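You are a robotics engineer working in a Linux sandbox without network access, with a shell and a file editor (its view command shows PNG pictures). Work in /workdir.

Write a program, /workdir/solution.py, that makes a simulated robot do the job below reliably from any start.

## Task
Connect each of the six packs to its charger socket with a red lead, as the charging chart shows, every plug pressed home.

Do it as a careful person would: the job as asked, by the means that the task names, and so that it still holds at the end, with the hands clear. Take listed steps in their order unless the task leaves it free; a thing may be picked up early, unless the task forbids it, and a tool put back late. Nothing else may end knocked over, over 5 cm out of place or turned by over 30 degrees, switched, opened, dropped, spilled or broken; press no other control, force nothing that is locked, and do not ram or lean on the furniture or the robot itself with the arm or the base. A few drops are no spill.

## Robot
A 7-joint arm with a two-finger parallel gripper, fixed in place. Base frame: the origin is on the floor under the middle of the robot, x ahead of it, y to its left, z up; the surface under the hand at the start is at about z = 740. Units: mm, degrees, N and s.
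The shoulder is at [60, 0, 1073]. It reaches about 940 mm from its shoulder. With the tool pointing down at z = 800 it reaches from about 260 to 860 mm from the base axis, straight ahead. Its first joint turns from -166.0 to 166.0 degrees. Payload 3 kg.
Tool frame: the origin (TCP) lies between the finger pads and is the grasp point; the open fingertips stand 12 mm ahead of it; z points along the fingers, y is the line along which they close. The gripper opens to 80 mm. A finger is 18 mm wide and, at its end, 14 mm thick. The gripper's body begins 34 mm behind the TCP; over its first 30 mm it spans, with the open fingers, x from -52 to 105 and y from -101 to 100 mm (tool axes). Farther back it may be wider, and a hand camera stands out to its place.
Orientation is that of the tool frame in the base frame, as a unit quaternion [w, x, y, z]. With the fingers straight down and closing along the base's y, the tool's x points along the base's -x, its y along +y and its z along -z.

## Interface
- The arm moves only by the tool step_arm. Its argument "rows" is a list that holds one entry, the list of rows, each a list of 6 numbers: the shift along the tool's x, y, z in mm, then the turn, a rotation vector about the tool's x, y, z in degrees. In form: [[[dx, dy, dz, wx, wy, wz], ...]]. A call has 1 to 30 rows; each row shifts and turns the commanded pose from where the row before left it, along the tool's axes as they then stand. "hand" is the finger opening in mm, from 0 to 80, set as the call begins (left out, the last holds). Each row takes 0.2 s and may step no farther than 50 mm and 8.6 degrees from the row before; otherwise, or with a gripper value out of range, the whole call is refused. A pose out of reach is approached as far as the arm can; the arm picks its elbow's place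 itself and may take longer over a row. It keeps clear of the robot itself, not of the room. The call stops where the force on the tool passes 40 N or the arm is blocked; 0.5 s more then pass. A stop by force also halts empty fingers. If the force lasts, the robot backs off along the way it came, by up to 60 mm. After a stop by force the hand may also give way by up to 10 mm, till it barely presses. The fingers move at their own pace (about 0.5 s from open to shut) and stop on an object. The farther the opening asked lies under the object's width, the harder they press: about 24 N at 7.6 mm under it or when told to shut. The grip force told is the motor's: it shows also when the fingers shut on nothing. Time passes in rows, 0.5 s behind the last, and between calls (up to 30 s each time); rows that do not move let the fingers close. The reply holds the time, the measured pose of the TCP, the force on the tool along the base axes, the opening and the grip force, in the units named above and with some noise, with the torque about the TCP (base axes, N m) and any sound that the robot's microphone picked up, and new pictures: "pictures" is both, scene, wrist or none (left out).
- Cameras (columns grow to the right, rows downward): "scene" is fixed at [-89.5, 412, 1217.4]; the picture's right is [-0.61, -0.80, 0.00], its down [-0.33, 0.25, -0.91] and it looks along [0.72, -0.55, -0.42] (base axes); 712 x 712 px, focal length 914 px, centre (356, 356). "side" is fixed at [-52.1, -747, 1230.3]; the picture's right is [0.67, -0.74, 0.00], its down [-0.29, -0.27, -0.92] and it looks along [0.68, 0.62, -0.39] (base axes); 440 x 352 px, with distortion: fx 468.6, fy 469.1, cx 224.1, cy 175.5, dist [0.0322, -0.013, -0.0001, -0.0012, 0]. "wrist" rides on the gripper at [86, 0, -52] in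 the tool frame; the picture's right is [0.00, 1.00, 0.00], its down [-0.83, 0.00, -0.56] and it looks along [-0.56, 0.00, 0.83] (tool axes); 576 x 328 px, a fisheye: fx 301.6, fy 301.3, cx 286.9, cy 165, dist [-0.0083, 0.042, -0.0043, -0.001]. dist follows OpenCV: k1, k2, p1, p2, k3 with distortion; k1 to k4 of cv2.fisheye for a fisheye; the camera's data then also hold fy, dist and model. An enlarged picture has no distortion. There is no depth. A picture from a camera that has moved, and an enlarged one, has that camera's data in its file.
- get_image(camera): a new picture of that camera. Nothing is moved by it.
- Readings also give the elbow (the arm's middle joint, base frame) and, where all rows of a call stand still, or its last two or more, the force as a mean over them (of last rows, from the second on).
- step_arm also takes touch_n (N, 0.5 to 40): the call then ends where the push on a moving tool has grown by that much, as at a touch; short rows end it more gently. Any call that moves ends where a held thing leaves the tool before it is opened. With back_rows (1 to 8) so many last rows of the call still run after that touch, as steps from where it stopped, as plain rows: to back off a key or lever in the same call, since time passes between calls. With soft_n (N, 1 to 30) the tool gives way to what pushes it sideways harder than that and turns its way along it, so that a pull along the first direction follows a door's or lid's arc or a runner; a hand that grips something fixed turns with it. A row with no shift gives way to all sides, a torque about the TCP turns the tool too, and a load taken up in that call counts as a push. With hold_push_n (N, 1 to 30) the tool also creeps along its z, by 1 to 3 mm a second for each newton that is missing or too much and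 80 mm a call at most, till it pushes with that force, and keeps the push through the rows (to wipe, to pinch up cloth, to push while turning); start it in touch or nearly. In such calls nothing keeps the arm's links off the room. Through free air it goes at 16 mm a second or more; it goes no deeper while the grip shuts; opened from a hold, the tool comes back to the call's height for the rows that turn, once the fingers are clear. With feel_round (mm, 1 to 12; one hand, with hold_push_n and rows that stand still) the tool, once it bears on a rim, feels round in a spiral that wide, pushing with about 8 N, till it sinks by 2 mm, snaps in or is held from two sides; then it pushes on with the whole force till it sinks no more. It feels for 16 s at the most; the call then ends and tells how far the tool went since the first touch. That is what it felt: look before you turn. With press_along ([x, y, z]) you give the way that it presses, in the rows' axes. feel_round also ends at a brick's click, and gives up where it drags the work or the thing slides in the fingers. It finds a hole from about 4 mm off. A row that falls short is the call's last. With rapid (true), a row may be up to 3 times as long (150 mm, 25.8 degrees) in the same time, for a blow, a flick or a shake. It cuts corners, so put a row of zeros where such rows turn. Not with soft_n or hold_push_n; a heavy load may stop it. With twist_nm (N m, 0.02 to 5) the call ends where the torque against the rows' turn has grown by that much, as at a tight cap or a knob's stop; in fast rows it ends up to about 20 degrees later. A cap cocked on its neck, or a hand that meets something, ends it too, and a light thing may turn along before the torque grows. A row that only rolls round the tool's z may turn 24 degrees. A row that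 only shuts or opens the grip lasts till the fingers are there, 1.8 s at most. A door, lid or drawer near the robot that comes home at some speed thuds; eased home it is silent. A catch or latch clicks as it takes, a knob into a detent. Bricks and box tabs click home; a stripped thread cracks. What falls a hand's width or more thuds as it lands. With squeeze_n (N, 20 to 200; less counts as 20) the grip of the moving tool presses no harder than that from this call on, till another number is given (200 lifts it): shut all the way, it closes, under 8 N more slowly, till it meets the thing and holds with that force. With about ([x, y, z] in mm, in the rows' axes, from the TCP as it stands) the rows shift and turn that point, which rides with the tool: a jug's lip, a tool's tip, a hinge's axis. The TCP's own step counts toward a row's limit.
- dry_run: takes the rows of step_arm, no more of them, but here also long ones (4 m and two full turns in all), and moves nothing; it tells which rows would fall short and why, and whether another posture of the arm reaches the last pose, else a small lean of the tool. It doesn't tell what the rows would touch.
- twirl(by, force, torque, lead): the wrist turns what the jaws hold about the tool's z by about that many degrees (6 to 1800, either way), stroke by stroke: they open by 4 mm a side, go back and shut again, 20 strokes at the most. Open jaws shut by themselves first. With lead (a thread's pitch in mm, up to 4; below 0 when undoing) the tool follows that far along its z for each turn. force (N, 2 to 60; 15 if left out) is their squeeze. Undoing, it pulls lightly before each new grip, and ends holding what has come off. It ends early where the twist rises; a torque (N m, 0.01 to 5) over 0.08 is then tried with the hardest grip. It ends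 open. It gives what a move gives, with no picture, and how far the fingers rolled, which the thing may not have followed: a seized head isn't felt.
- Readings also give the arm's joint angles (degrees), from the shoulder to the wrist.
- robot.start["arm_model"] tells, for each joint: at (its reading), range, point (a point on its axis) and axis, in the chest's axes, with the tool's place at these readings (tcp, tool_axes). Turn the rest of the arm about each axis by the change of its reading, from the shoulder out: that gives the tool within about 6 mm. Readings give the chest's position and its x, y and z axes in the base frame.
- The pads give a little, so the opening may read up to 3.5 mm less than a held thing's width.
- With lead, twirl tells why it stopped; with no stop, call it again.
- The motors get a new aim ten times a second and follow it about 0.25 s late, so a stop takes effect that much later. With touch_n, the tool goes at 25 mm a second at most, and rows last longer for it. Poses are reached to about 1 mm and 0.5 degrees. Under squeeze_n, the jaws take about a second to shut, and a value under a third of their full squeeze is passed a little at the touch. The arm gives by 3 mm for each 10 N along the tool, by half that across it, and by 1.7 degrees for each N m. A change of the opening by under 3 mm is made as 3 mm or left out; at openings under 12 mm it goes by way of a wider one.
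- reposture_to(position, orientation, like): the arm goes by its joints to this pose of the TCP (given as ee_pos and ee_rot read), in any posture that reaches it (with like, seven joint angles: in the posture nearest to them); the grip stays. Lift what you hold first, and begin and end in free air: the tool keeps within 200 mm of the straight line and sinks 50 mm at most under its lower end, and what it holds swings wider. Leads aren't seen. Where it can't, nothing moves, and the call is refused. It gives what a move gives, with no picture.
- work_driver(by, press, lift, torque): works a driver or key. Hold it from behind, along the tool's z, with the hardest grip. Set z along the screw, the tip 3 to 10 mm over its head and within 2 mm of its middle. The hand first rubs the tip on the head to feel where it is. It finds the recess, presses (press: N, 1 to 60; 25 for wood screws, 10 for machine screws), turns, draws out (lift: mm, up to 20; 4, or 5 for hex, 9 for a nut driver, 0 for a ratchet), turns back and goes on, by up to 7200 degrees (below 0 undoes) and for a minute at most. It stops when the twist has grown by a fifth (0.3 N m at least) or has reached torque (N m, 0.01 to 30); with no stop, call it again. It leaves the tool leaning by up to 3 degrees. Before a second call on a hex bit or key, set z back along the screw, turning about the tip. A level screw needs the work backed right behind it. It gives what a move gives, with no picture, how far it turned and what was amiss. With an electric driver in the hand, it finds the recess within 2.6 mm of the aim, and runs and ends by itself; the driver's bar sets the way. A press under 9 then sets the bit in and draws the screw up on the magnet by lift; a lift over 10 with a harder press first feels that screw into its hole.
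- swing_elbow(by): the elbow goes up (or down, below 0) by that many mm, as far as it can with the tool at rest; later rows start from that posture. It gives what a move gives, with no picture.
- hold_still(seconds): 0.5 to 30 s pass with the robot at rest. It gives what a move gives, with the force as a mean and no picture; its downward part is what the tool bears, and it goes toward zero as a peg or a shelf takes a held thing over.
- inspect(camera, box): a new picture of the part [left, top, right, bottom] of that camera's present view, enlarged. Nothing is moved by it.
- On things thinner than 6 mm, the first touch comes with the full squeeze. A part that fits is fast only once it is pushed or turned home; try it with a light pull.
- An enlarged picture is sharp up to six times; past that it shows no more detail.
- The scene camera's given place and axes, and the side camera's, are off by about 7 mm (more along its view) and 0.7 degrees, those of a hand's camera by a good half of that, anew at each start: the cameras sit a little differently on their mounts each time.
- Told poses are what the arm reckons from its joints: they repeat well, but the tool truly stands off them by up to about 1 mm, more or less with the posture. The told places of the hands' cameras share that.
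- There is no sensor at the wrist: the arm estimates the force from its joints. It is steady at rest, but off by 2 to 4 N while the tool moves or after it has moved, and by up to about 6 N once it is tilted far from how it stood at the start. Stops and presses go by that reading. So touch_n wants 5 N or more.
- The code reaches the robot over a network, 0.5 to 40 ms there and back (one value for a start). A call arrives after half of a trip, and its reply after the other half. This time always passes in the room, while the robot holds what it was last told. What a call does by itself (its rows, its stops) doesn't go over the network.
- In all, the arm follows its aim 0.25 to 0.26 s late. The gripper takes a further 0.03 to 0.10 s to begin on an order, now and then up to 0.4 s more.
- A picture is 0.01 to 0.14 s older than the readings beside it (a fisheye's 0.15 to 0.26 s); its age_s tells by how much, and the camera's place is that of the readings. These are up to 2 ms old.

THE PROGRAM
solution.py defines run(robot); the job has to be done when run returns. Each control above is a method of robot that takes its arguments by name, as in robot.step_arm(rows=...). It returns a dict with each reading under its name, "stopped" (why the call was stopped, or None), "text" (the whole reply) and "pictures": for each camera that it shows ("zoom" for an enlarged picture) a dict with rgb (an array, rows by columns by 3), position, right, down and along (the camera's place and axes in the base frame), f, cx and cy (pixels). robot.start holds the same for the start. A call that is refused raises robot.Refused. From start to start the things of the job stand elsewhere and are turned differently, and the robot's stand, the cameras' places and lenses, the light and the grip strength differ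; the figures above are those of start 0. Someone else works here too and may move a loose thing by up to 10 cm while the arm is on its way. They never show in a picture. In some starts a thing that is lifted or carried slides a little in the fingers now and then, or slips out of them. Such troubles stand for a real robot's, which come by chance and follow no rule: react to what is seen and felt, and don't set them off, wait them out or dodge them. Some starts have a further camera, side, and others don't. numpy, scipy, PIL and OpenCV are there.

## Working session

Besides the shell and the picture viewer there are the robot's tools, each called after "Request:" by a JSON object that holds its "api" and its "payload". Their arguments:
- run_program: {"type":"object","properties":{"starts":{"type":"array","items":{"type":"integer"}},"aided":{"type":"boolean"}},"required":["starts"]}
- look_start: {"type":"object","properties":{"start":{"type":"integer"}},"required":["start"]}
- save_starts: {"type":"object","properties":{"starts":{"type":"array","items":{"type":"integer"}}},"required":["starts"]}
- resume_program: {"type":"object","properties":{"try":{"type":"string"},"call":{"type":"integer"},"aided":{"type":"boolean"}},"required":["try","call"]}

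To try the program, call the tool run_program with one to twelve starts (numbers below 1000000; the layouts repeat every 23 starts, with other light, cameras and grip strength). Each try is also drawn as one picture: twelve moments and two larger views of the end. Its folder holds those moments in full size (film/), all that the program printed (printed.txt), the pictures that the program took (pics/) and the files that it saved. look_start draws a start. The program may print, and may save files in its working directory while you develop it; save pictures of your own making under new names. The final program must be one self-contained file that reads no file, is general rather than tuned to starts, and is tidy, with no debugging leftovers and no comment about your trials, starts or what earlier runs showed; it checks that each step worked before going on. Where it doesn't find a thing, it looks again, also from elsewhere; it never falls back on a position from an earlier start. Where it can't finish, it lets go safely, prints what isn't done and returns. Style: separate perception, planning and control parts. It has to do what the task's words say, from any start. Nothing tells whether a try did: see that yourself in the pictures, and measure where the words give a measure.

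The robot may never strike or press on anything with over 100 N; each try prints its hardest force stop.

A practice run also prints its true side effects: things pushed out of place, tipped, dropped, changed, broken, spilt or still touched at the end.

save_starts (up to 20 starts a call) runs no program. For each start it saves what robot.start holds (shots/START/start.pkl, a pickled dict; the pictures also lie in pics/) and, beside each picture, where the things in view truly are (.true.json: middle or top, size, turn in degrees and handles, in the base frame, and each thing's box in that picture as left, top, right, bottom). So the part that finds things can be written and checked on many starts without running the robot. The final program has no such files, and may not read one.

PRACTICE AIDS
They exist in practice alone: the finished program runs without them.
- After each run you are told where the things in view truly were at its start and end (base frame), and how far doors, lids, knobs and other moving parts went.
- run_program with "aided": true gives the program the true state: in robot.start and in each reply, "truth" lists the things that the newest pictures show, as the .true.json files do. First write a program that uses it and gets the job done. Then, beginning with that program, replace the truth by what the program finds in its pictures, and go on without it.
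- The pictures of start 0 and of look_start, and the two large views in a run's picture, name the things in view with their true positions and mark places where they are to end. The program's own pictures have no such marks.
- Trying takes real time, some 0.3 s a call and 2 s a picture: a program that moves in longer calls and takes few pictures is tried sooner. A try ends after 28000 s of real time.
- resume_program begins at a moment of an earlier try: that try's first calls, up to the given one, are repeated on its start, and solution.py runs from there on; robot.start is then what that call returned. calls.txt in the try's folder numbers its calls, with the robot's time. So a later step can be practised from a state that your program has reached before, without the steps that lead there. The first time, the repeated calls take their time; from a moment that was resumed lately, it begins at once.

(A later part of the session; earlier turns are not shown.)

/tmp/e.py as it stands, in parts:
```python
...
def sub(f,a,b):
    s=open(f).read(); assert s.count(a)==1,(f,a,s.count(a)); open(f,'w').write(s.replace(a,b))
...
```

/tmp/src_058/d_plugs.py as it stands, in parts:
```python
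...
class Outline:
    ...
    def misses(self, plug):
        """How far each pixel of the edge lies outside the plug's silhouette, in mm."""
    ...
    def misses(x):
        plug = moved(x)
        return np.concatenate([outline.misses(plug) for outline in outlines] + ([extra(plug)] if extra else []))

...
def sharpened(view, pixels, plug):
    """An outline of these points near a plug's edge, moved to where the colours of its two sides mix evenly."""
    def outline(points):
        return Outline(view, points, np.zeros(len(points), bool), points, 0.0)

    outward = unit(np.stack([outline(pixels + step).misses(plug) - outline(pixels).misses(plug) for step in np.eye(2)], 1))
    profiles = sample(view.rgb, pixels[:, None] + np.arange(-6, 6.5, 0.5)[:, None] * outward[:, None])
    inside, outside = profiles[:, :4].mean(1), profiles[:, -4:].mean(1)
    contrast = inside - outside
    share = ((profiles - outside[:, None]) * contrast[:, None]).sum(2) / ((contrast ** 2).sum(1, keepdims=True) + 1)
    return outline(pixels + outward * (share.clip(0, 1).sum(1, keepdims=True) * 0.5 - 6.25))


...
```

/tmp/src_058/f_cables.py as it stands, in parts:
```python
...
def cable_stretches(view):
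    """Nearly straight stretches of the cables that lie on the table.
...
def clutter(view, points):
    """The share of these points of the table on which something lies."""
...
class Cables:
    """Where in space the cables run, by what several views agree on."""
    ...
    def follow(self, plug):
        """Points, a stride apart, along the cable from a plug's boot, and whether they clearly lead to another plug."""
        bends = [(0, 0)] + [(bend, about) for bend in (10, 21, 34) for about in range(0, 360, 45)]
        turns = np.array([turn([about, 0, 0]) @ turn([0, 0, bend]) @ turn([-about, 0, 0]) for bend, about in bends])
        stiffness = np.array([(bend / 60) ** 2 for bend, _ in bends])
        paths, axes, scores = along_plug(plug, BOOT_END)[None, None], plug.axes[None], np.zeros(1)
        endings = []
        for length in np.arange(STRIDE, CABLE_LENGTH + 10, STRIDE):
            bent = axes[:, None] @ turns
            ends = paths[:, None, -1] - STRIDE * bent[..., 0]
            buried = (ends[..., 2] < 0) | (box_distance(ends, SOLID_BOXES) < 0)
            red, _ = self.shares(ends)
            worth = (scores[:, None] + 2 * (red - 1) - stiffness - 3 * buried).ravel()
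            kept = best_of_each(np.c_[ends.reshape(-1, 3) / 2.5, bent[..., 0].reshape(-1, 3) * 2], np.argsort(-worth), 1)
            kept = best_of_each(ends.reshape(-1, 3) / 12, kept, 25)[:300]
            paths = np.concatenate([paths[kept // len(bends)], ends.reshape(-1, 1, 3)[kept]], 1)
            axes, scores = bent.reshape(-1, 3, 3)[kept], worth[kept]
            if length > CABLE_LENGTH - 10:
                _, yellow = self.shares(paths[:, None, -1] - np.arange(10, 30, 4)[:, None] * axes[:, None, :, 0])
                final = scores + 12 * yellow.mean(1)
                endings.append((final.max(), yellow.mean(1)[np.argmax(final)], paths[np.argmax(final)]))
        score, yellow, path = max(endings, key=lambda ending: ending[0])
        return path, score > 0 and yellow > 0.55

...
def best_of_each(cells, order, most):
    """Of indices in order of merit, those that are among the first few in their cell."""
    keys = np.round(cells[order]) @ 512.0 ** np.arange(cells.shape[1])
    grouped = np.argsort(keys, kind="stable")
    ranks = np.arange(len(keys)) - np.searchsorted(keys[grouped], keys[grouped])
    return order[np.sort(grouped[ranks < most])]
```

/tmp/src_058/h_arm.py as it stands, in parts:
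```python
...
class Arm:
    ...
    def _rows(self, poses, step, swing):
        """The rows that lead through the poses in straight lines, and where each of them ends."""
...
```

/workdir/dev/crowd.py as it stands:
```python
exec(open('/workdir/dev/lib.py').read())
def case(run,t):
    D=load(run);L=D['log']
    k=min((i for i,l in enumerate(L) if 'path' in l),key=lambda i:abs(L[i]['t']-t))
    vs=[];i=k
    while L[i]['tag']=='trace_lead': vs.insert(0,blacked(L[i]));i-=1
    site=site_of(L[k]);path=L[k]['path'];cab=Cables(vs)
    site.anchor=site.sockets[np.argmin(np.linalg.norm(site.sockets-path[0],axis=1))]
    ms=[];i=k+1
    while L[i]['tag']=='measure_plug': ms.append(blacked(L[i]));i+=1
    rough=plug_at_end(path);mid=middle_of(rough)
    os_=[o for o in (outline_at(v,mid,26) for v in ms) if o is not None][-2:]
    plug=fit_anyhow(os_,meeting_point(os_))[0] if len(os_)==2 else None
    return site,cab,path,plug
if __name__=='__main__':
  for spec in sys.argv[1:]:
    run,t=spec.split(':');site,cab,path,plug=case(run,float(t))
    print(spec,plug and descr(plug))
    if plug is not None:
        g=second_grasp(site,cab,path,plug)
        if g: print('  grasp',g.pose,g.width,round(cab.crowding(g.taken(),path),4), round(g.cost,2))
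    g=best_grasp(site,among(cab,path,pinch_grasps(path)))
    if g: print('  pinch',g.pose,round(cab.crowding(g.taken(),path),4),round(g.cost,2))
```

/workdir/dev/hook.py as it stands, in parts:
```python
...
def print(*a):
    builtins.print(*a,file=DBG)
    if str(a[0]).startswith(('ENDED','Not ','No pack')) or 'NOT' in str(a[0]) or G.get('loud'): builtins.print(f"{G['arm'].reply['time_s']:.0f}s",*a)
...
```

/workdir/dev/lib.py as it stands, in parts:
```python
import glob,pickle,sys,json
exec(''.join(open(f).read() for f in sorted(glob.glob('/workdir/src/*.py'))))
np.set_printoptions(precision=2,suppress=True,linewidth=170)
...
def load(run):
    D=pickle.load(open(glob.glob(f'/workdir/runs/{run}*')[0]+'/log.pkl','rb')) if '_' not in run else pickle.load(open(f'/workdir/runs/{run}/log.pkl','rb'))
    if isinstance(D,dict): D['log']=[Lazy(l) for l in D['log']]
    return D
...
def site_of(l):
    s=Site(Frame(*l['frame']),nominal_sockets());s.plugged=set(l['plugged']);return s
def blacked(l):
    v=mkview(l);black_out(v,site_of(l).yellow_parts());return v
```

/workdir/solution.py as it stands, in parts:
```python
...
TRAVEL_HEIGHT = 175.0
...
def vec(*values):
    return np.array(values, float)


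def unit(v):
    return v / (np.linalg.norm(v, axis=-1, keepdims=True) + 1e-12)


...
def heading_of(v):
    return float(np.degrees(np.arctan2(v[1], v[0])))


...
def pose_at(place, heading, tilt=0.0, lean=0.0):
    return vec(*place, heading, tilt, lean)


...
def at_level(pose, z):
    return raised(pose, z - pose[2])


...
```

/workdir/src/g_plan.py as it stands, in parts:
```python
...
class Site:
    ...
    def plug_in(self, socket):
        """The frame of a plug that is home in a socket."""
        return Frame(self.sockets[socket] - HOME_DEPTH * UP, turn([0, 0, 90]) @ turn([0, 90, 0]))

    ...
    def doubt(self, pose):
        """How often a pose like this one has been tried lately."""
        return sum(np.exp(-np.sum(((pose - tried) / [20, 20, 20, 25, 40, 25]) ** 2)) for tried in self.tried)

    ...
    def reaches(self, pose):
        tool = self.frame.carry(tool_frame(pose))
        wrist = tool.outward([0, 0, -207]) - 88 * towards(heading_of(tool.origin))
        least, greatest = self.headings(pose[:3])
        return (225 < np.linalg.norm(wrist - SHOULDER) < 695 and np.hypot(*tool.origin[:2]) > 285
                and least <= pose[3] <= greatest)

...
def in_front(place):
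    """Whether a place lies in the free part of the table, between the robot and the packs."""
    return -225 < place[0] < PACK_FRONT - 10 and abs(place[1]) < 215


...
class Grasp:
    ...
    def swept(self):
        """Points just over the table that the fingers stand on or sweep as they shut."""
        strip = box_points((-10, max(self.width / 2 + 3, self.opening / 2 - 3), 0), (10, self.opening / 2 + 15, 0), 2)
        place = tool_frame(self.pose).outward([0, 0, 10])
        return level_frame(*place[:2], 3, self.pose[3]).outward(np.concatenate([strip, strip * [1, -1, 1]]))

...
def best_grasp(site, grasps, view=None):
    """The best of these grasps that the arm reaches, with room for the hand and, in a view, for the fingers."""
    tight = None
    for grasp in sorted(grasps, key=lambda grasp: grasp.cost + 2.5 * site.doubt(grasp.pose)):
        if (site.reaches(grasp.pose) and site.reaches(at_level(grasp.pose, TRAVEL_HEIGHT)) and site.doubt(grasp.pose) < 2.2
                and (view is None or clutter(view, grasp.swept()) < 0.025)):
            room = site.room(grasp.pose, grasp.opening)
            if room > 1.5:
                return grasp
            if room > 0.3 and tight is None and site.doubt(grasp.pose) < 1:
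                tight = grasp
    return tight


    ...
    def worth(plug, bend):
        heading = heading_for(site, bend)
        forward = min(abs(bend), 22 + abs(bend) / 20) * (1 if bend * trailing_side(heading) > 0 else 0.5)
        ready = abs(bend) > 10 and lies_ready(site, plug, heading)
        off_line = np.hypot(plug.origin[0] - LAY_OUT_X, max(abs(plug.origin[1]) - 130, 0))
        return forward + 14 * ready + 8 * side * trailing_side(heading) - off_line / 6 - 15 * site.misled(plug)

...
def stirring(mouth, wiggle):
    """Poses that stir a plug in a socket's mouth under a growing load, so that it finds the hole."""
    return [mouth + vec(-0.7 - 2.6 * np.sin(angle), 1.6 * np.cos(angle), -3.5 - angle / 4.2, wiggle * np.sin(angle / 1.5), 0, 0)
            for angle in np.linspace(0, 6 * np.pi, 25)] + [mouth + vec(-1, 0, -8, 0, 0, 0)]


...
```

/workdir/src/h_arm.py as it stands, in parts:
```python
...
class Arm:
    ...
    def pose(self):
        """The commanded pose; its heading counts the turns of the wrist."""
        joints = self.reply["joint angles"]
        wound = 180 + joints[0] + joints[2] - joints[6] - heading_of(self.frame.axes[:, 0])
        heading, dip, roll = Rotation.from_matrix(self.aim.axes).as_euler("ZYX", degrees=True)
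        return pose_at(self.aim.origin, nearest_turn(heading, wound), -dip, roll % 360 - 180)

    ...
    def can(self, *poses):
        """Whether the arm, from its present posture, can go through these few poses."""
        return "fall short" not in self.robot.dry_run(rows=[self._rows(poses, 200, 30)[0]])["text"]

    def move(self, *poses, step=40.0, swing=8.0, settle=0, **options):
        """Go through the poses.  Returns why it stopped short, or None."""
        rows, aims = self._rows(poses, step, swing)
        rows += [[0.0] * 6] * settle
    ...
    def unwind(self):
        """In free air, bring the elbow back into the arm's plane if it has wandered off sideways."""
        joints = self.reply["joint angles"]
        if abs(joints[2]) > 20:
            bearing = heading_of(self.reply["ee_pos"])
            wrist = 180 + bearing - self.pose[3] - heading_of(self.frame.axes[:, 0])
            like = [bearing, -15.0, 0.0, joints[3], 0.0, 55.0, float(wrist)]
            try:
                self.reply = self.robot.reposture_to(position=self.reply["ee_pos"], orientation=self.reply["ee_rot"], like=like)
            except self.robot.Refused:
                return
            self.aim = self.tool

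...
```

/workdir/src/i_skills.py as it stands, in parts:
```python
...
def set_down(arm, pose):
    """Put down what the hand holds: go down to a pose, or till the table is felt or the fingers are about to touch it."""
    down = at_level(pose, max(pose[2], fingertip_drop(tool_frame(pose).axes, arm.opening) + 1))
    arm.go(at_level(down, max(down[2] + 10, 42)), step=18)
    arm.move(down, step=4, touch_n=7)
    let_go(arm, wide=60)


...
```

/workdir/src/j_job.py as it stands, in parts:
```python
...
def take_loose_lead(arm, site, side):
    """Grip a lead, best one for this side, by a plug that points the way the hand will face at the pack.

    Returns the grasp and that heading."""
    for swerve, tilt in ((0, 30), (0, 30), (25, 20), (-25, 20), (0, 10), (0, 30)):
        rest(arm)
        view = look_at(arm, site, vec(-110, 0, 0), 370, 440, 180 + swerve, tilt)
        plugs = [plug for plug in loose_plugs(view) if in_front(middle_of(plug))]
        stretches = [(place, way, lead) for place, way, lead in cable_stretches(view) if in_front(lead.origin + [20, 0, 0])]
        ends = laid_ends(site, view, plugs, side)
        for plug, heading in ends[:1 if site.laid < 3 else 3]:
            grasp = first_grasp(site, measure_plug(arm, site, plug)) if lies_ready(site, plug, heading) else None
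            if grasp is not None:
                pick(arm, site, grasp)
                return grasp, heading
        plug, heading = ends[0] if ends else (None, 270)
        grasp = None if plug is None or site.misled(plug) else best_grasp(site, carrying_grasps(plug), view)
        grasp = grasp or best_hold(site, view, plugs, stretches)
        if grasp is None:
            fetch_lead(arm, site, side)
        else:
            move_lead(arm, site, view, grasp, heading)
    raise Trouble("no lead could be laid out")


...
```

```bash
cd /workdir; cat > /tmp/ed.py <<'EOF'
exec(open('/workdir/dev/e.py').read())
S='/workdir/src/'
sub(S+'d_plugs.py','''    outward = unit(np.stack([outline(pixels + step).misses(plug) - outline(pixels).misses(plug) for step in np.eye(2)], 1))
''','''    off = outline(pixels).misses(plug)
    outward = unit(np.stack([outline(pixels + step).misses(plug) - off for step in np.eye(2)], 1))
''')
sub(S+'f_cables.py','''            kept = best_of_each(np.c_[ends.reshape(-1, 3) / 2.5, bent[..., 0].reshape(-1, 3) * 2], np.argsort(-worth), 1)
            kept = best_of_each(ends.reshape(-1, 3) / 12, kept, 25)[:300]
            paths = np.concatenate([paths[kept // len(bends)], ends.reshape(-1, 1, 3)[kept]], 1)
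            axes, scores = bent.reshape(-1, 3, 3)[kept], worth[kept]
''','''            ends, bent = ends.reshape(-1, 3), bent.reshape(-1, 3, 3)
            kept = best_of_each(np.c_[ends / 2.5, bent[..., 0] * 2], np.argsort(-worth), 1)
            kept = best_of_each(ends / 12, kept, 25)[:300]
            paths = np.concatenate([paths[kept // len(bends)], ends[kept, None]], 1)
            axes, scores = bent[kept], worth[kept]
''')
sub(S+'g_plan.py','''        if (site.reaches(grasp.pose) and site.reaches(at_level(grasp.pose, TRAVEL_HEIGHT)) and site.doubt(grasp.pose) < 2.2
                and (view is None or clutter(view, grasp.swept()) < 0.025)):
''','''        if (site.reaches(grasp.pose) and site.reaches(at_level(grasp.pose, TRAVEL_HEIGHT))
                and site.doubt(grasp.pose) < 2.2 and (view is None or clutter(view, grasp.swept()) < 0.025)):
''')
sub(S+'g_plan.py','''    return [mouth + vec(-0.7 - 2.6 * np.sin(angle), 1.6 * np.cos(angle), -3.5 - angle / 4.2, wiggle * np.sin(angle / 1.5), 0, 0)
            for angle in np.linspace(0, 6 * np.pi, 25)] + [mouth + vec(-1, 0, -8, 0, 0, 0)]
''','''    rounds = [pose_at((-0.7 - 2.6 * np.sin(a), 1.6 * np.cos(a), -3.5 - a / 4.2), wiggle * np.sin(a / 1.5))
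              for a in np.linspace(0, 6 * np.pi, 25)]
    return [mouth + offset for offset in rounds + [pose_at((-1, 0, -8), 0)]]
''')
sub(S+'h_arm.py','''        joints = self.reply["joint angles"]
        if abs(joints[2]) > 20:
            bearing = heading_of(self.reply["ee_pos"])
''','''        joints, position, orientation = (self.reply[key] for key in ("joint angles", "ee_pos", "ee_rot"))
        if abs(joints[2]) > 20:
            bearing = heading_of(position)
''')
sub(S+'h_arm.py','reposture_to(position=self.reply["ee_pos"], orientation=self.reply["ee_rot"], like=like)','reposture_to(position=position, orientation=orientation, like=like)')
sub(S+'h_arm.py','''        return "fall short" not in self.robot.dry_run(rows=[self._rows(poses, 200, 30)[0]])["text"]
''','''        try:
            return "fall short" not in self.robot.dry_run(rows=[self._rows(poses, 200, 30)[0]])["text"]
        except self.robot.Refused:
            return False
''')
sub(S+'i_skills.py','"""Put down what the hand holds: go down to a pose, or till the table is felt or the fingers are about to touch it."""','"""Put down what the hand holds: go down to a pose, or till the table is felt or just under the fingers."""')
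sub(S+'j_job.py','''        stretches = [(place, way, lead) for place, way, lead in cable_stretches(view) if in_front(lead.origin + [20, 0, 0])]
''','''        stretches = [stretch for stretch in cable_stretches(view) if in_front(stretch[2].origin + [20, 0, 0])]
''')
EOF
python3 /tmp/ed.py; dev/build.sh; awk 'length>120{print FILENAME": "FNR": "length}' src/*.py; python3 - <<'EOF'
import re
s=open('/workdir/solution.py').read()
for m in re.finditer(r'\n{4,}',s): print(repr(s[m.start()-80:m.end()+80]))
EOF
python3 dev/crowd.py 058_start126:1194; python3 - <<'EOF'
exec(open('/workdir/dev/lib.py').read())
D=load('058_start126');L=D['log']
k=[i for i,l in enumerate(L) if 'path' in l][5]
vs=[blacked(L[i]) for i in range(k-3,k+1)]
site=site_of(L[k]);p,c=Cables(vs).follow(site.plug_in(4));print(c,p[-1],L[k]['path'][-1])
EOF
```

```text
') - 1 or np.median(abs(fit.fun)) > 0.5:\n        return None\n    return unpack(x)\n\n\n\n# ---------------------------------------------------------------------------\n# '
058_start126:1194 [22.13 57.59 50.42] h128.7 pitch43.4 roll90.1
  pinch [ 65.24  10.91 107.56  95.54   0.     0.  ] 0.0094 4.2
False [  59.01 -228.53   40.13] [-58.96 182.01  32.41]
```

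```bash
cd /workdir; cat > /tmp/ed.py <<'EOF'
exec(open('/workdir/dev/e.py').read())
S='/workdir/src/'
sub(S+'j_job.py','''        stretches = [stretch for stretch in cable_stretches(view) if in_front(stretch[2].origin + [20, 0, 0])]
''','''        stretches = [(place, way, lead) for place, way, lead in cable_stretches(view)
                     if in_front(lead.origin + [20, 0, 0])]
''')
s=open(S+'c_station.py').read().rstrip('\n')+'\n';open(S+'c_station.py','w').write(s)
EOF
python3 /tmp/ed.py; python3 - <<'EOF'
exec(open('/workdir/dev/lib.py').read())
D=load('058_start126');L=D['log']
k=[i for i,l in enumerate(L) if 'path' in l][6]
vs=[blacked(L[i]) for i in range(k-3,k+1)]
site=site_of(L[k]);p,c=Cables(vs).follow(site.plug_in(4));print(c,p[-1],L[k]['path'][-1])
print(stirring(np.zeros(6),3)[3],stirring(np.zeros(6),3)[-1])
EOF
grep -n "taken(" dev/hook.py; dev/build.sh dev/none.py
```

```text
True [30.96 45.32 65.69] [30.87 45.08 66.36]
[-2.54 -1.13 -4.06  3.    0.    0.  ] [-1.  0. -8.  0.  0.  0.]
101:wrap('second_grasp',lambda r,site,c,p,plug:r is not None and c.crowding(r.taken(),p)>0 and print('   crowded',c.crowding(r.taken(),p)))
```

Request:
{"api": "run_program", "payload": {"starts": [139,141,148,149,150,152,153,155,156,158,159,160], "aided": true}}

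```text
start 139: the program ran to its end; ended at 1513 s after 1095 calls; force stops 0; side effects: none; picture: runs/059_start139/film.png
truly, at the start (base frame, mm): charging lead middle [560.0, 74.0, 748.0]; yellow plug middle [661.0, 59.0, 745.0], turned -98.0 degrees; yellow plug middle [457.0, 88.0, 745.0], turned -98.0 degrees; charging lead middle [622.0, 97.0, 743.0]; yellow plug middle [725.0, 107.0, 745.0], turned -85.0 degrees; yellow plug middle [520.0, 88.0, 745.0], turned -85.0 degrees; charging lead middle [629.0, 34.0, 757.0]; yellow plug middle [736.0, 63.0, 745.0], turned -83.0 degrees; yellow plug middle [531.0, 39.0, 745.0], turned -83.0 degrees; charging lead middle [551.0, -383.0, 751.0]; yellow plug middle [653.0, -363.0, 745.0], turned -99.0 degrees; yellow plug middle [438.0, -370.0, 747.0], turned -85.0 degrees; charging lead middle [616.0, -382.0, 743.0]; yellow plug middle [718.0, -392.0, 745.0], turned -95.0 degrees; yellow plug middle [513.0, -370.0, 745.0], turned -98.0 degrees; charging lead middle [574.0, -443.0, 743.0]
truly, at the end (base frame, mm): charging lead middle [584.0, -160.0, 827.0]; yellow plug middle [616.0, -218.0, 802.0], turned -179.0 degrees; yellow plug middle [519.0, -118.0, 784.0], turned 1.0 degrees; charging lead middle [563.0, -68.0, 838.0]; yellow plug middle [616.0, -118.0, 802.0], turned -2.0 degrees; yellow plug middle [519.0, -18.0, 784.0], turned 1.0 degrees; charging lead middle [578.0, -71.0, 838.0]; yellow plug middle [617.0, -19.0, 802.0], turned 0.0 degrees; yellow plug middle [519.0, -68.0, 784.0], turned 0.0 degrees; charging lead middle [577.0, -135.0, 830.0]; yellow plug middle [519.0, -168.0, 784.0], turned 0.0 degrees; yellow plug middle [616.0, -68.0, 802.0], turned 179.0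 degrees; charging lead middle [581.0, -228.0, 832.0]; yellow plug middle [519.0, -268.0, 784.0], turned 0.0 degrees; yellow plug middle [617.0, -169.0, 802.0], turned 180.0 degrees; charging lead middle [567.0, -237.0, 844.0]
603s Not yet: the arm was stopped on its way (it fell short).
674s Not yet: the arm was stopped on its way (it fell short).
1060s Not yet: a place that has to be looked at is out of reach.
END 12 {}  p1:-0.9/1 p2:-0.9/2 p3:-0.9/1 p4:-0.9/1 p6:-0.9/1 c1:-0.7/3 c2:-0.7/1 c3:-0.7/0 c4:-0.7/2 c5:-0.7/1

start 141: the program ran to its end; ended at 1301 s after 966 calls; force stops 0; side effects: none; picture: runs/059_start141/film.png
truly, at the start (base frame, mm): charging lead middle [692.0, 113.0, 743.0]; yellow plug middle [581.0, 140.0, 745.0], turned -120.0 degrees; charging lead middle [669.0, 202.0, 743.0]; yellow plug middle [772.0, 202.0, 745.0], turned -90.0 degrees; yellow plug middle [566.0, 202.0, 745.0], turned -90.0 degrees; charging lead middle [713.0, 289.0, 743.0]; yellow plug middle [815.0, 300.0, 745.0], turned -84.0 degrees; yellow plug middle [610.0, 278.0, 745.0], turned -84.0 degrees; charging lead middle [598.0, -237.0, 746.0]; yellow plug middle [695.0, -254.0, 745.0], turned -105.0 degrees; yellow plug middle [496.0, -201.0, 745.0], turned -105.0 degrees; charging lead middle [658.0, -258.0, 743.0]; yellow plug middle [761.0, -268.0, 745.0], turned -96.0 degrees; yellow plug middle [556.0, -248.0, 745.0], turned -96.0 degrees; charging lead middle [688.0, -320.0, 743.0]; yellow plug middle [791.0, -321.0, 745.0], turned -91.0 degrees
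truly, at the end (base frame, mm): charging lead middle [643.0, 35.0, 831.0]; yellow plug middle [569.0, 32.0, 784.0], turned 180.0 degrees; yellow plug middle [667.0, 81.0, 802.0], turned 179.0 degrees; charging lead middle [632.0, -59.0, 828.0]; yellow plug middle [666.0, -118.0, 802.0], turned -179.0 degrees; yellow plug middle [569.0, -18.0, 784.0], turned 1.0 degrees; charging lead middle [631.0, 42.0, 835.0]; yellow plug middle [666.0, -18.0, 802.0], turned -180.0 degrees; yellow plug middle [569.0, 82.0, 784.0], turned 1.0 degrees; charging lead middle [632.0, -23.0, 826.0]; yellow plug middle [667.0, 32.0, 802.0], turned -1.0 degrees; yellow plug middle [569.0, -68.0, 784.0], turned 179.0 degrees; charging lead middle [629.0, -128.0, 834.0]; yellow plug middle [569.0, -168.0, 784.0], turned -1.0 degrees; yellow plug middle [667.0, -68.0, 802.0], turned 180.0 degrees; charging lead middle [617.0, -137.0, 844.0]
END 12 {}  p1:0.5/1 p2:0.5/0 p3:0.5/1 p4:0.5/1 p6:0.5/1 c1:0.4/3 c2:0.4/1 c3:0.4/0 c4:0.4/1 c5:0.4/2

start 148: the program ran to its end; ended at 1455 s after 1084 calls; force stops 1, the hardest at 40 N; side effects: none; picture: runs/059_start148/film.png
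truly, at the start (base frame, mm): charging lead middle [380.0, 454.0, 746.0]; yellow plug middle [457.0, 522.0, 745.0], turned -48.0 degrees; yellow plug middle [304.0, 384.0, 745.0], turned -48.0 degrees; charging lead middle [457.0, 507.0, 750.0]; yellow plug middle [537.0, 565.0, 745.0], turned -46.0 degrees; yellow plug middle [388.0, 423.0, 745.0], turned -46.0 degrees; charging lead middle [338.0, 563.0, 743.0]; yellow plug middle [392.0, 651.0, 745.0], turned -31.0 degrees; yellow plug middle [285.0, 475.0, 745.0], turned -31.0 degrees; charging lead middle [738.0, 259.0, 744.0]; yellow plug middle [820.0, 328.0, 745.0], turned -49.0 degrees; yellow plug middle [664.0, 194.0, 745.0], turned -49.0 degrees; charging lead middle [743.0, 197.0, 743.0]; yellow plug middle [819.0, 266.0, 745.0], turned -47.0 degrees; yellow plug middle [667.0, 127.0, 745.0], turned -47.0 degrees; charging lead middle [687.0, 111.0, 747.0]
truly, at the end (base frame, mm): charging lead middle [560.0, 336.0, 826.0]; yellow plug middle [625.0, 317.0, 802.0], turned -134.0 degrees; yellow plug middle [486.0, 319.0, 784.0], turned 46.0 degrees; charging lead middle [476.0, 387.0, 836.0]; yellow plug middle [415.0, 390.0, 784.0], turned -134.0 degrees; yellow plug middle [554.0, 388.0, 802.0], turned 44.0 degrees; charging lead middle [475.0, 400.0, 843.0]; yellow plug middle [484.0, 459.0, 802.0], turned 45.0 degrees; yellow plug middle [451.0, 354.0, 784.0], turned 45.0 degrees; charging lead middle [606.0, 274.0, 843.0]; yellow plug middle [557.0, 249.0, 784.0], turned 45.0 degrees; yellow plug middle [661.0, 282.0, 802.0], turned 45.0 degrees; charging lead middle [606.0, 285.0, 833.0]; yellow plug middle [592.0, 213.0, 784.0], turned 44.0 degrees; yellow plug middle [590.0, 353.0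, 802.0], turned -135.0 degrees; charging lead middle [543.0, 360.0, 828.0]
613s Not yet: the plug would not stand upright in the fingers.
727s Not yet: the plug would not stand upright in the fingers.
END 12 {}  p1:0.7/1 p2:0.7/1 p3:0.7/1 p5:0.7/1 p6:0.7/1 c1:0.5/0 c3:0.5/1 c4:0.5/0 c5:0.5/1 c6:0.5/0

start 149: the program ran to its end; ended at 1447 s after 1054 calls; force stops 1, the hardest at 40 N; side effects: none; picture: runs/059_start149/film.png
truly, at the start (base frame, mm): charging lead middle [698.0, 170.0, 746.0]; yellow plug middle [786.0, 124.0, 745.0], turned -107.0 degrees; yellow plug middle [589.0, 185.0, 745.0], turned -107.0 degrees; charging lead middle [603.0, 273.0, 743.0]; yellow plug middle [706.0, 284.0, 745.0], turned -84.0 degrees; yellow plug middle [501.0, 262.0, 745.0], turned -84.0 degrees; charging lead middle [707.0, 336.0, 743.0]; yellow plug middle [809.0, 345.0, 745.0], turned -85.0 degrees; yellow plug middle [604.0, 328.0, 745.0], turned -85.0 degrees; charging lead middle [603.0, -201.0, 744.0]; yellow plug middle [706.0, -188.0, 746.0], turned -83.0 degrees; yellow plug middle [500.0, -213.0, 745.0], turned -84.0 degrees; charging lead middle [663.0, -227.0, 744.0]; yellow plug middle [766.0, -232.0, 745.0], turned -92.0 degrees; yellow plug middle [559.0, -217.0, 746.0], turned -97.0 degrees; charging lead middle [638.0, -289.0, 743.0]
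truly, at the end (base frame, mm): charging lead middle [621.0, -3.0, 832.0]; yellow plug middle [570.0, 31.0, 784.0], turned -180.0 degrees; yellow plug middle [666.0, -67.0, 802.0], turned -1.0 degrees; charging lead middle [618.0, 97.0, 843.0]; yellow plug middle [667.0, 132.0, 802.0], turned 0.0 degrees; yellow plug middle [569.0, 82.0, 784.0], turned 0.0 degrees; charging lead middle [618.0, -88.0, 843.0]; yellow plug middle [569.0, -68.0, 784.0], turned 0.0 degrees; yellow plug middle [666.0, -118.0, 802.0], turned 0.0 degrees; charging lead middle [635.0, 25.0, 823.0]; yellow plug middle [569.0, -18.0, 784.0], turned -1.0 degrees; yellow plug middle [667.0, 81.0, 802.0], turned 180.0 degrees; charging lead middle [631.0, 89.0, 834.0]; yellow plug middle [570.0, 131.0, 784.0], turned 2.0 degrees; yellow plug middle [666.0, 32.0, 802.0], turned -179.0 degrees; charging lead middle [623.0, -77.0, 837.0]
END 12 {}  p1:-0.0/2 p2:-0.0/2 p3:-0.0/2 p4:-0.0/2 p5:-0.0/0 c1:0.1/1 c2:0.1/5 c3:0.1/1 c5:0.1/5 c6:0.1/1

start 150: the program ran to its end; ended at 1388 s after 1010 calls; force stops 0; side effects: none; picture: runs/059_start150/film.png
truly, at the start (base frame, mm): charging lead middle [671.0, 0.0, 743.0]; yellow plug middle [773.0, 8.0, 745.0], turned -86.0 degrees; yellow plug middle [568.0, -8.0, 745.0], turned -86.0 degrees; charging lead middle [665.0, 45.0, 743.0]; yellow plug middle [768.0, 43.0, 745.0], turned -91.0 degrees; yellow plug middle [562.0, 47.0, 745.0], turned -91.0 degrees; charging lead middle [636.0, 133.0, 743.0]; yellow plug middle [736.0, 108.0, 745.0], turned -104.0 degrees; yellow plug middle [536.0, 157.0, 745.0], turned -104.0 degrees; charging lead middle [603.0, -420.0, 744.0]; yellow plug middle [706.0, -408.0,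 746.0], turned -84.0 degrees; yellow plug middle [501.0, -433.0, 745.0], turned -83.0 degrees; charging lead middle [673.0, -430.0, 744.0]; yellow plug middle [776.0, -431.0, 745.0], turned -90.0 degrees; yellow plug middle [569.0, -428.0, 746.0], turned -92.0 degrees; charging lead middle [604.0, -489.0, 743.0]
truly, at the end (base frame, mm): charging lead middle [633.0, -109.0, 829.0]; yellow plug middle [569.0, -68.0, 784.0], turned -179.0 degrees; yellow plug middle [667.0, -168.0, 802.0], turned 1.0 degrees; charging lead middle [631.0, -212.0, 827.0]; yellow plug middle [667.0, -268.0, 802.0], turned -179.0 degrees; yellow plug middle [569.0, -168.0, 784.0], turned 1.0 degrees; charging lead middle [623.0, -107.0, 838.0]; yellow plug middle [569.0, -119.0, 784.0], turned -180.0 degrees; yellow plug middle [667.0, -68.0, 802.0], turned -180.0 degrees; charging lead middle [633.0, -179.0, 827.0]; yellow plug middle [569.0, -218.0, 784.0], turned -1.0 degrees; yellow plug middle [666.0, -119.0, 802.0], turned 179.0 degrees; charging lead middle [630.0, -277.0, 833.0]; yellow plug middle [569.0, -318.0, 784.0], turned -1.0 degrees; yellow plug middle [666.0, -218.0, 802.0], turned 179.0 degrees; charging lead middle [617.0, -286.0, 844.0]
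END 12 {}  p1:0.5/1 p2:0.5/2 p3:0.5/1 p4:0.5/1 p6:0.5/1 c1:0.5/1 c2:0.5/2 c3:0.5/0 c4:0.5/1 c5:0.5/1

start 152: the program ran to its end; ended at 1296 s after 946 calls; force stops 0; side effects: none; picture: runs/059_start152/film.png
truly, at the start (base frame, mm): charging lead middle [639.0, -8.0, 745.0]; yellow plug middle [742.0, -10.0, 745.0], turned -90.0 degrees; yellow plug middle [536.0, -9.0, 745.0], turned -90.0 degrees; charging lead middle [613.0, 50.0, 743.0]; yellow plug middle [718.0, 61.0, 745.0], turned -82.0 degrees; yellow plug middle [509.0, 38.0, 745.0], turned -81.0 degrees; charging lead middle [644.0, 137.0, 743.0]; yellow plug middle [747.0, 160.0, 745.0], turned -75.0 degrees; yellow plug middle [541.0, 115.0, 745.0], turned -76.0 degrees; charging lead middle [680.0, -357.0, 746.0]; yellow plug middle [764.0, -312.0, 745.0], turned -74.0 degrees; yellow plug middle [565.0, -366.0, 745.0], turned -75.0 degrees; charging lead middle [687.0, -390.0, 743.0]; yellow plug middle [784.0, -356.0, 745.0], turned -71.0 degrees; yellow plug middle [590.0, -424.0, 745.0], turned -71.0 degrees; charging lead middle [708.0, -482.0, 743.0]
truly, at the end (base frame, mm): charging lead middle [632.0, -212.0, 828.0]; yellow plug middle [667.0, -268.0, 802.0], turned -179.0 degrees; yellow plug middle [569.0, -168.0, 784.0], turned 1.0 degrees; charging lead middle [633.0, -109.0, 829.0]; yellow plug middle [667.0, -168.0, 802.0], turned -179.0 degrees; yellow plug middle [569.0, -68.0, 784.0], turned 0.0 degrees; charging lead middle [620.0, -106.0, 841.0]; yellow plug middle [667.0, -68.0, 802.0], turned 0.0 degrees; yellow plug middle [569.0, -118.0, 784.0], turned 0.0 degrees; charging lead middle [619.0, -273.0, 840.0]; yellow plug middle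 [569.0, -268.0, 784.0], turned 0.0 degrees; yellow plug middle [667.0, -318.0, 802.0], turned 0.0 degrees; charging lead middle [635.0, -178.0, 828.0]; yellow plug middle [570.0, -218.0, 784.0], turned -1.0 degrees; yellow plug middle [666.0, -118.0, 802.0], turned -180.0 degrees; charging lead middle [631.0, -277.0, 833.0]
END 12 {}  p1:0.2/1 p2:0.2/1 p3:0.2/2 p4:0.2/3 p5:0.2/0 c1:0.2/1 c2:0.2/1 c3:0.2/0 c5:0.2/0 c6:0.2/1

start 153: the program ran to its end; ended at 1421 s after 1032 calls; force stops 1, the hardest at 40 N; side effects: none; picture: runs/059_start153/film.png
truly, at the start (base frame, mm): charging lead middle [603.0, 139.0, 743.0]; yellow plug middle [699.0, 120.0, 745.0], turned -93.0 degrees; yellow plug middle [494.0, 132.0, 745.0], turned -93.0 degrees; charging lead middle [550.0, 210.0, 743.0]; yellow plug middle [651.0, 226.0, 745.0], turned -81.0 degrees; yellow plug middle [448.0, 195.0, 745.0], turned -81.0 degrees; charging lead middle [575.0, 283.0, 743.0]; yellow plug middle [678.0, 286.0, 745.0], turned -89.0 degrees; yellow plug middle [472.0, 281.0, 745.0], turned -89.0 degrees; charging lead middle [534.0, -256.0, 747.0]; yellow plug middle [635.0, -246.0, 745.0], turned -84.0 degrees; yellow plug middle [430.0, -266.0, 745.0], turned -84.0 degrees; charging lead middle [648.0, -279.0, 751.0]; yellow plug middle [751.0, -285.0, 745.0], turned -93.0 degrees; yellow plug middle [545.0, -273.0, 745.0], turned -93.0 degrees; charging lead middle [615.0, -346.0, 743.0]
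truly, at the end (base frame, mm): charging lead middle [578.0, -135.0, 838.0]; yellow plug middle [617.0, -168.0, 802.0], turned -180.0 degrees; yellow plug middle [519.0, -118.0, 784.0], turned 180.0 degrees; charging lead middle [581.0, -61.0, 825.0]; yellow plug middle [617.0, -118.0, 802.0], turned -179.0 degrees; yellow plug middle [519.0, -18.0, 784.0], turned 1.0 degrees; charging lead middle [579.0, 42.0, 835.0]; yellow plug middle [616.0, -18.0, 802.0], turned -179.0 degrees; yellow plug middle [519.0, 82.0, 784.0], turned 1.0 degrees; charging lead middle [584.0, -28.0, 826.0]; yellow plug middle [519.0, -68.0, 784.0], turned 0.0 degrees; yellow plug middle [616.0, 31.0, 802.0], turned 179.0 degrees; charging lead middle [570.0, 50.0, 844.0]; yellow plug middle [617.0, 82.0, 802.0], turned -1.0 degrees; yellow plug middle [519.0, 32.0, 784.0], turned 0.0 degrees; charging lead middle [579.0, -127.0, 834.0]
819s Not yet: the fingers did not shut on what they were meant to.
END 12 {}  p1:0.3/1 p2:0.3/0 p3:0.3/1 p4:0.3/1 p5:0.3/0 c1:0.2/0 c2:0.2/2 c3:0.2/0 c5:0.2/1 c6:0.2/2

start 155: the program ran to its end; ended at 1338 s after 976 calls; force stops 0; side effects: none; picture: runs/059_start155/film.png
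truly, at the start (base frame, mm): charging lead middle [636.0, 88.0, 743.0]; yellow plug middle [727.0, 49.0, 745.0], turned -102.0 degrees; yellow plug middle [525.0, 93.0, 745.0], turned -102.0 degrees; charging lead middle [629.0, 122.0, 743.0]; yellow plug middle [731.0, 108.0, 745.0], turned -98.0 degrees; yellow plug middle [527.0, 136.0, 745.0], turned -98.0 degrees; charging lead middle [681.0, 205.0, 743.0]; yellow plug middle [784.0, 212.0, 745.0], turned -86.0 degrees; yellow plug middle [578.0, 198.0, 745.0], turned -86.0 degrees; charging lead middle [552.0, -324.0, 748.0]; yellow plug middle [650.0, -313.0, 745.0], turned -87.0 degrees; yellow plug middle [445.0, -325.0, 745.0], turned -87.0 degrees; charging lead middle [608.0, -332.0, 743.0]; yellow plug middle [710.0, -325.0, 745.0], turned -86.0 degrees; yellow plug middle [505.0, -339.0, 745.0], turned -86.0 degrees; charging lead middle [494.0, -357.0, 743.0]
truly, at the end (base frame, mm): charging lead middle [570.0, -109.0, 833.0]; yellow plug middle [519.0, -68.0, 784.0], turned -179.0 degrees; yellow plug middle [617.0, -168.0, 802.0], turned -1.0 degrees; charging lead middle [579.0, -8.0, 835.0]; yellow plug middle [616.0, -68.0, 802.0], turned -179.0 degrees; yellow plug middle [519.0, 32.0, 784.0], turned 1.0 degrees; charging lead middle [569.0, -5.0, 842.0]; yellow plug middle [617.0, 32.0, 802.0], turned 0.0 degrees; yellow plug middle [519.0, -18.0, 784.0], turned 0.0 degrees; charging lead middle [577.0, -176.0, 840.0]; yellow plug middle [616.0, -118.0, 802.0], turned -1.0 degrees; yellow plug middle [519.0, -218.0, 784.0], turned 180.0 degrees; charging lead middle [567.0, -183.0, 844.0]; yellow plug middle [519.0, -168.0, 784.0], turned 0.0 degrees; yellow plug middle [617.0,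 -218.0, 802.0], turned 1.0 degrees; charging lead middle [589.0, -84.0, 826.0]
715s Not yet: a place that has to be looked at is out of reach.
END 12 {}  p1:0.0/1 p2:0.0/1 p3:0.0/1 p5:0.0/0 p6:0.0/1 c1:-0.1/1 c3:-0.1/1 c4:-0.1/1 c5:-0.1/0 c6:-0.1/1

start 156: the program ran to its end; ended at 1489 s after 1096 calls; force stops 0; side effects: none; picture: runs/059_start156/film.png
truly, at the start (base frame, mm): charging lead middle [617.0, 194.0, 743.0]; yellow plug middle [719.0, 194.0, 745.0], turned -88.0 degrees; yellow plug middle [513.0, 189.0, 745.0], turned -88.0 degrees; charging lead middle [617.0, 235.0, 743.0]; yellow plug middle [720.0, 232.0, 745.0], turned -92.0 degrees; yellow plug middle [514.0, 238.0, 745.0], turned -92.0 degrees; charging lead middle [609.0, 323.0, 743.0]; yellow plug middle [709.0, 348.0, 745.0], turned -76.0 degrees; yellow plug middle [509.0, 298.0, 745.0], turned -76.0 degrees; charging lead middle [587.0, -194.0, 747.0]; yellow plug middle [685.0, -182.0, 745.0], turned -90.0 degrees; yellow plug middle [479.0, -181.0, 745.0], turned -90.0 degrees; charging lead middle [642.0, -219.0, 743.0]; yellow plug middle [744.0, -203.0, 745.0], turned -81.0 degrees; yellow plug middle [538.0, -230.0, 745.0], turned -86.0 degrees; charging lead middle [570.0, -286.0, 743.0]
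truly, at the end (base frame, mm): charging lead middle [580.0, 93.0, 836.0]; yellow plug middle [519.0, 132.0, 784.0], turned -179.0 degrees; yellow plug middle [617.0, 32.0, 802.0], turned 1.0 degrees; charging lead middle [582.0, -9.0, 828.0]; yellow plug middle [617.0, -68.0, 802.0], turned -179.0 degrees; yellow plug middle [519.0, 32.0, 784.0], turned 1.0 degrees; charging lead middle [568.0, 98.0, 843.0]; yellow plug middle [617.0, 132.0, 802.0], turned 0.0 degrees; yellow plug middle [519.0, 82.0, 784.0], turned 0.0 degrees; charging lead middle [578.0, 30.0, 819.0]; yellow plug middle [519.0, -18.0, 784.0], turned 0.0 degrees; yellow plug middle [617.0, 81.0, 802.0], turned 0.0 degrees; charging lead middle [567.0, -84.0, 844.0]; yellow plug middle [519.0, -68.0, 784.0], turned 0.0 degrees; yellow plug middle [617.0, -118.0, 802.0], turned 0.0 degrees; charging lead middle [579.0, -77.0, 835.0]
307s Not yet: the plug has slipped out of the fingers.
END 12 {}  p1:-0.2/1 p2:-0.2/1 p3:-0.2/1 p4:-0.2/2 p5:-0.2/0 c1:-0.2/0 c2:-0.2/4 c3:-0.2/1 c5:-0.2/2 c6:-0.2/0

start 158: the program ran to its end; ended at 1331 s after 980 calls; force stops 0; side effects: none; picture: runs/059_start158/film.png
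truly, at the start (base frame, mm): charging lead middle [703.0, 227.0, 743.0]; yellow plug middle [802.0, 255.0, 745.0], turned -74.0 degrees; yellow plug middle [604.0, 198.0, 745.0], turned -74.0 degrees; charging lead middle [569.0, 234.0, 743.0]; yellow plug middle [665.0, 270.0, 745.0], turned -69.0 degrees; yellow plug middle [472.0, 198.0, 745.0], turned -70.0 degrees; charging lead middle [626.0, 336.0, 743.0]; yellow plug middle [725.0, 365.0, 745.0], turned -73.0 degrees; yellow plug middle [527.0, 306.0, 745.0], turned -73.0 degrees; charging lead middle [637.0, -166.0, 743.0]; yellow plug middle [730.0, -129.0, 745.0], turned -76.0 degrees; yellow plug middle [530.0, -179.0, 745.0], turned -76.0 degrees; charging lead middle [608.0, -223.0, 743.0]; yellow plug middle [710.0, -215.0, 745.0], turned -85.0 degrees; yellow plug middle [505.0, -231.0, 745.0], turned -85.0 degrees; charging lead middle [625.0, -307.0, 743.0]
truly, at the end (base frame, mm): charging lead middle [597.0, 96.0, 827.0]; yellow plug middle [616.0, 132.0, 802.0], turned 0.0 degrees; yellow plug middle [520.0, 79.0, 780.0], turned -82.0 degrees; charging lead middle [584.0, -9.0, 825.0]; yellow plug middle [617.0, -68.0, 802.0], turned -179.0 degrees; yellow plug middle [519.0, 32.0, 784.0], turned 1.0 degrees; charging lead middle [581.0, 91.0, 831.0]; yellow plug middle [616.0, 32.0, 802.0], turned -179.0 degrees; yellow plug middle [519.0, 132.0, 784.0], turned 1.0 degrees; charging lead middle [590.0, 15.0, 826.0]; yellow plug middle [519.0, -18.0, 784.0], turned 0.0 degrees; yellow plug middle [617.0, 81.0, 802.0], turned 180.0 degrees; charging lead middle [580.0, -77.0, 833.0]; yellow plug middle [519.0, -118.0, 784.0], turned -1.0 degrees; yellow plug middle [617.0, -18.0, 802.0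], turned 180.0 degrees; charging lead middle [568.0, -84.0, 843.0]
974s Not yet: the fingers did not shut on what they were meant to.
1331s Pack 2 from the left, charger socket 1: connected, but a plug is NOT seen to be home.
END 12 {1: None}  p1:0.2/1 p2:-3.8/77 p3:0.2/1 p4:0.2/1 p6:0.2/1 c1:0.2/1 c2:0.2/5 c3:0.2/1 c4:0.2/0 c5:0.2/1

start 159: the program ran to its end; ended at 1364 s after 980 calls; force stops 0; side effects: none; picture: runs/059_start159/film.png
truly, at the start (base frame, mm): charging lead middle [635.0, 82.0, 743.0]; yellow plug middle [730.0, 55.0, 745.0], turned -97.0 degrees; yellow plug middle [526.0, 81.0, 745.0], turned -97.0 degrees; charging lead middle [611.0, 154.0, 743.0]; yellow plug middle [714.0, 148.0, 745.0], turned -93.0 degrees; yellow plug middle [508.0, 159.0, 745.0], turned -93.0 degrees; charging lead middle [521.0, 199.0, 746.0]; yellow plug middle [624.0, 210.0, 745.0], turned -84.0 degrees; yellow plug middle [419.0, 188.0, 745.0], turned -84.0 degrees; charging lead middle [569.0, -287.0, 746.0]; yellow plug middle [674.0, -288.0, 745.0], turned -92.0 degrees; yellow plug middle [465.0, -287.0, 745.0], turned -91.0 degrees; charging lead middle [615.0, -325.0, 746.0]; yellow plug middle [718.0, -331.0, 746.0], turned -93.0 degrees; yellow plug middle [512.0, -320.0, 745.0], turned -92.0 degrees; charging lead middle [624.0, -398.0, 743.0]
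truly, at the end (base frame, mm): charging lead middle [572.0, -107.0, 837.0]; yellow plug middle [519.0, -68.0, 784.0], turned -179.0 degrees; yellow plug middle [617.0, -167.0, 802.0], turned 0.0 degrees; charging lead middle [568.0, -188.0, 841.0]; yellow plug middle [519.0, -168.0, 784.0], turned 0.0 degrees; yellow plug middle [617.0, -218.0, 802.0], turned 0.0 degrees; charging lead middle [579.0, -8.0, 836.0]; yellow plug middle [616.0, -68.0, 802.0], turned 180.0 degrees; yellow plug middle [519.0, 32.0, 784.0], turned 1.0 degrees; charging lead middle [582.0, -77.0, 826.0]; yellow plug middle [616.0, -18.0, 802.0], turned -1.0 degrees; yellow plug middle [519.0, -118.0, 784.0], turned 179.0 degrees; charging lead middle [568.0, -2.0, 843.0]; yellow plug middle [617.0, 32.0, 802.0], turned 180.0 degrees; yellow plug middle [519.0, -18.0, 784.0], turned 180.0 degrees; charging lead middle [574.0, -179.0, 838.0]
END 12 {}  p1:0.0/1 p2:0.0/1 p3:0.0/1 p4:0.0/1 p5:0.0/0 c1:0.0/0 c2:0.0/1 c3:0.0/0 c5:0.0/3 c6:0.0/0

start 160: the program ran to its end; ended at 1263 s after 921 calls; force stops 0; side effects: none; picture: runs/059_start160/film.png
truly, at the start (base frame, mm): charging lead middle [660.0, -5.0, 743.0]; yellow plug middle [760.0, -10.0, 745.0], turned -89.0 degrees; yellow plug middle [554.0, -15.0, 745.0], turned -89.0 degrees; charging lead middle [670.0, 48.0, 743.0]; yellow plug middle [773.0, 52.0, 745.0], turned -88.0 degrees; yellow plug middle [567.0, 45.0, 745.0], turned -88.0 degrees; charging lead middle [694.0, 135.0, 743.0]; yellow plug middle [797.0, 135.0, 745.0], turned -90.0 degrees; yellow plug middle [591.0, 136.0, 745.0], turned -90.0 degrees; charging lead middle [606.0, -394.0, 745.0]; yellow plug middle [705.0,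 -402.0, 745.0], turned -91.0 degrees; yellow plug middle [504.0, -375.0, 745.0], turned -102.0 degrees; charging lead middle [634.0, -441.0, 745.0]; yellow plug middle [737.0, -435.0, 746.0], turned -87.0 degrees; yellow plug middle [530.0, -448.0, 745.0], turned -88.0 degrees; charging lead middle [687.0, -462.0, 745.0]
truly, at the end (base frame, mm): charging lead middle [637.0, -205.0, 831.0]; yellow plug middle [569.0, -168.0, 784.0], turned -179.0 degrees; yellow plug middle [667.0, -267.0, 802.0], turned 0.0 degrees; charging lead middle [633.0, -109.0, 829.0]; yellow plug middle [667.0, -168.0, 802.0], turned -180.0 degrees; yellow plug middle [569.0, -68.0, 784.0], turned 0.0 degrees; charging lead middle [619.0, -288.0, 840.0]; yellow plug middle [569.0, -268.0, 784.0], turned -1.0 degrees; yellow plug middle [666.0, -318.0, 802.0], turned 1.0 degrees; charging lead middle [633.0, -179.0, 826.0]; yellow plug middle [667.0, -119.0, 802.0], turned -1.0 degrees; yellow plug middle [569.0, -218.0, 784.0], turned 179.0 degrees; charging lead middle [631.0, -279.0, 833.0]; yellow plug middle [570.0, -318.0, 784.0], turned -1.0 degrees; yellow plug middle [666.0, -219.0, 802.0], turned 179.0 degrees; charging lead middle [621.0, -104.0, 842.0]
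END 12 {}  p1:0.3/1 p3:0.3/1 p4:0.3/1 p5:0.3/0 p6:0.3/2 c2:0.3/4 c3:0.3/0 c4:0.3/4 c5:0.3/4 c6:0.3/0
```

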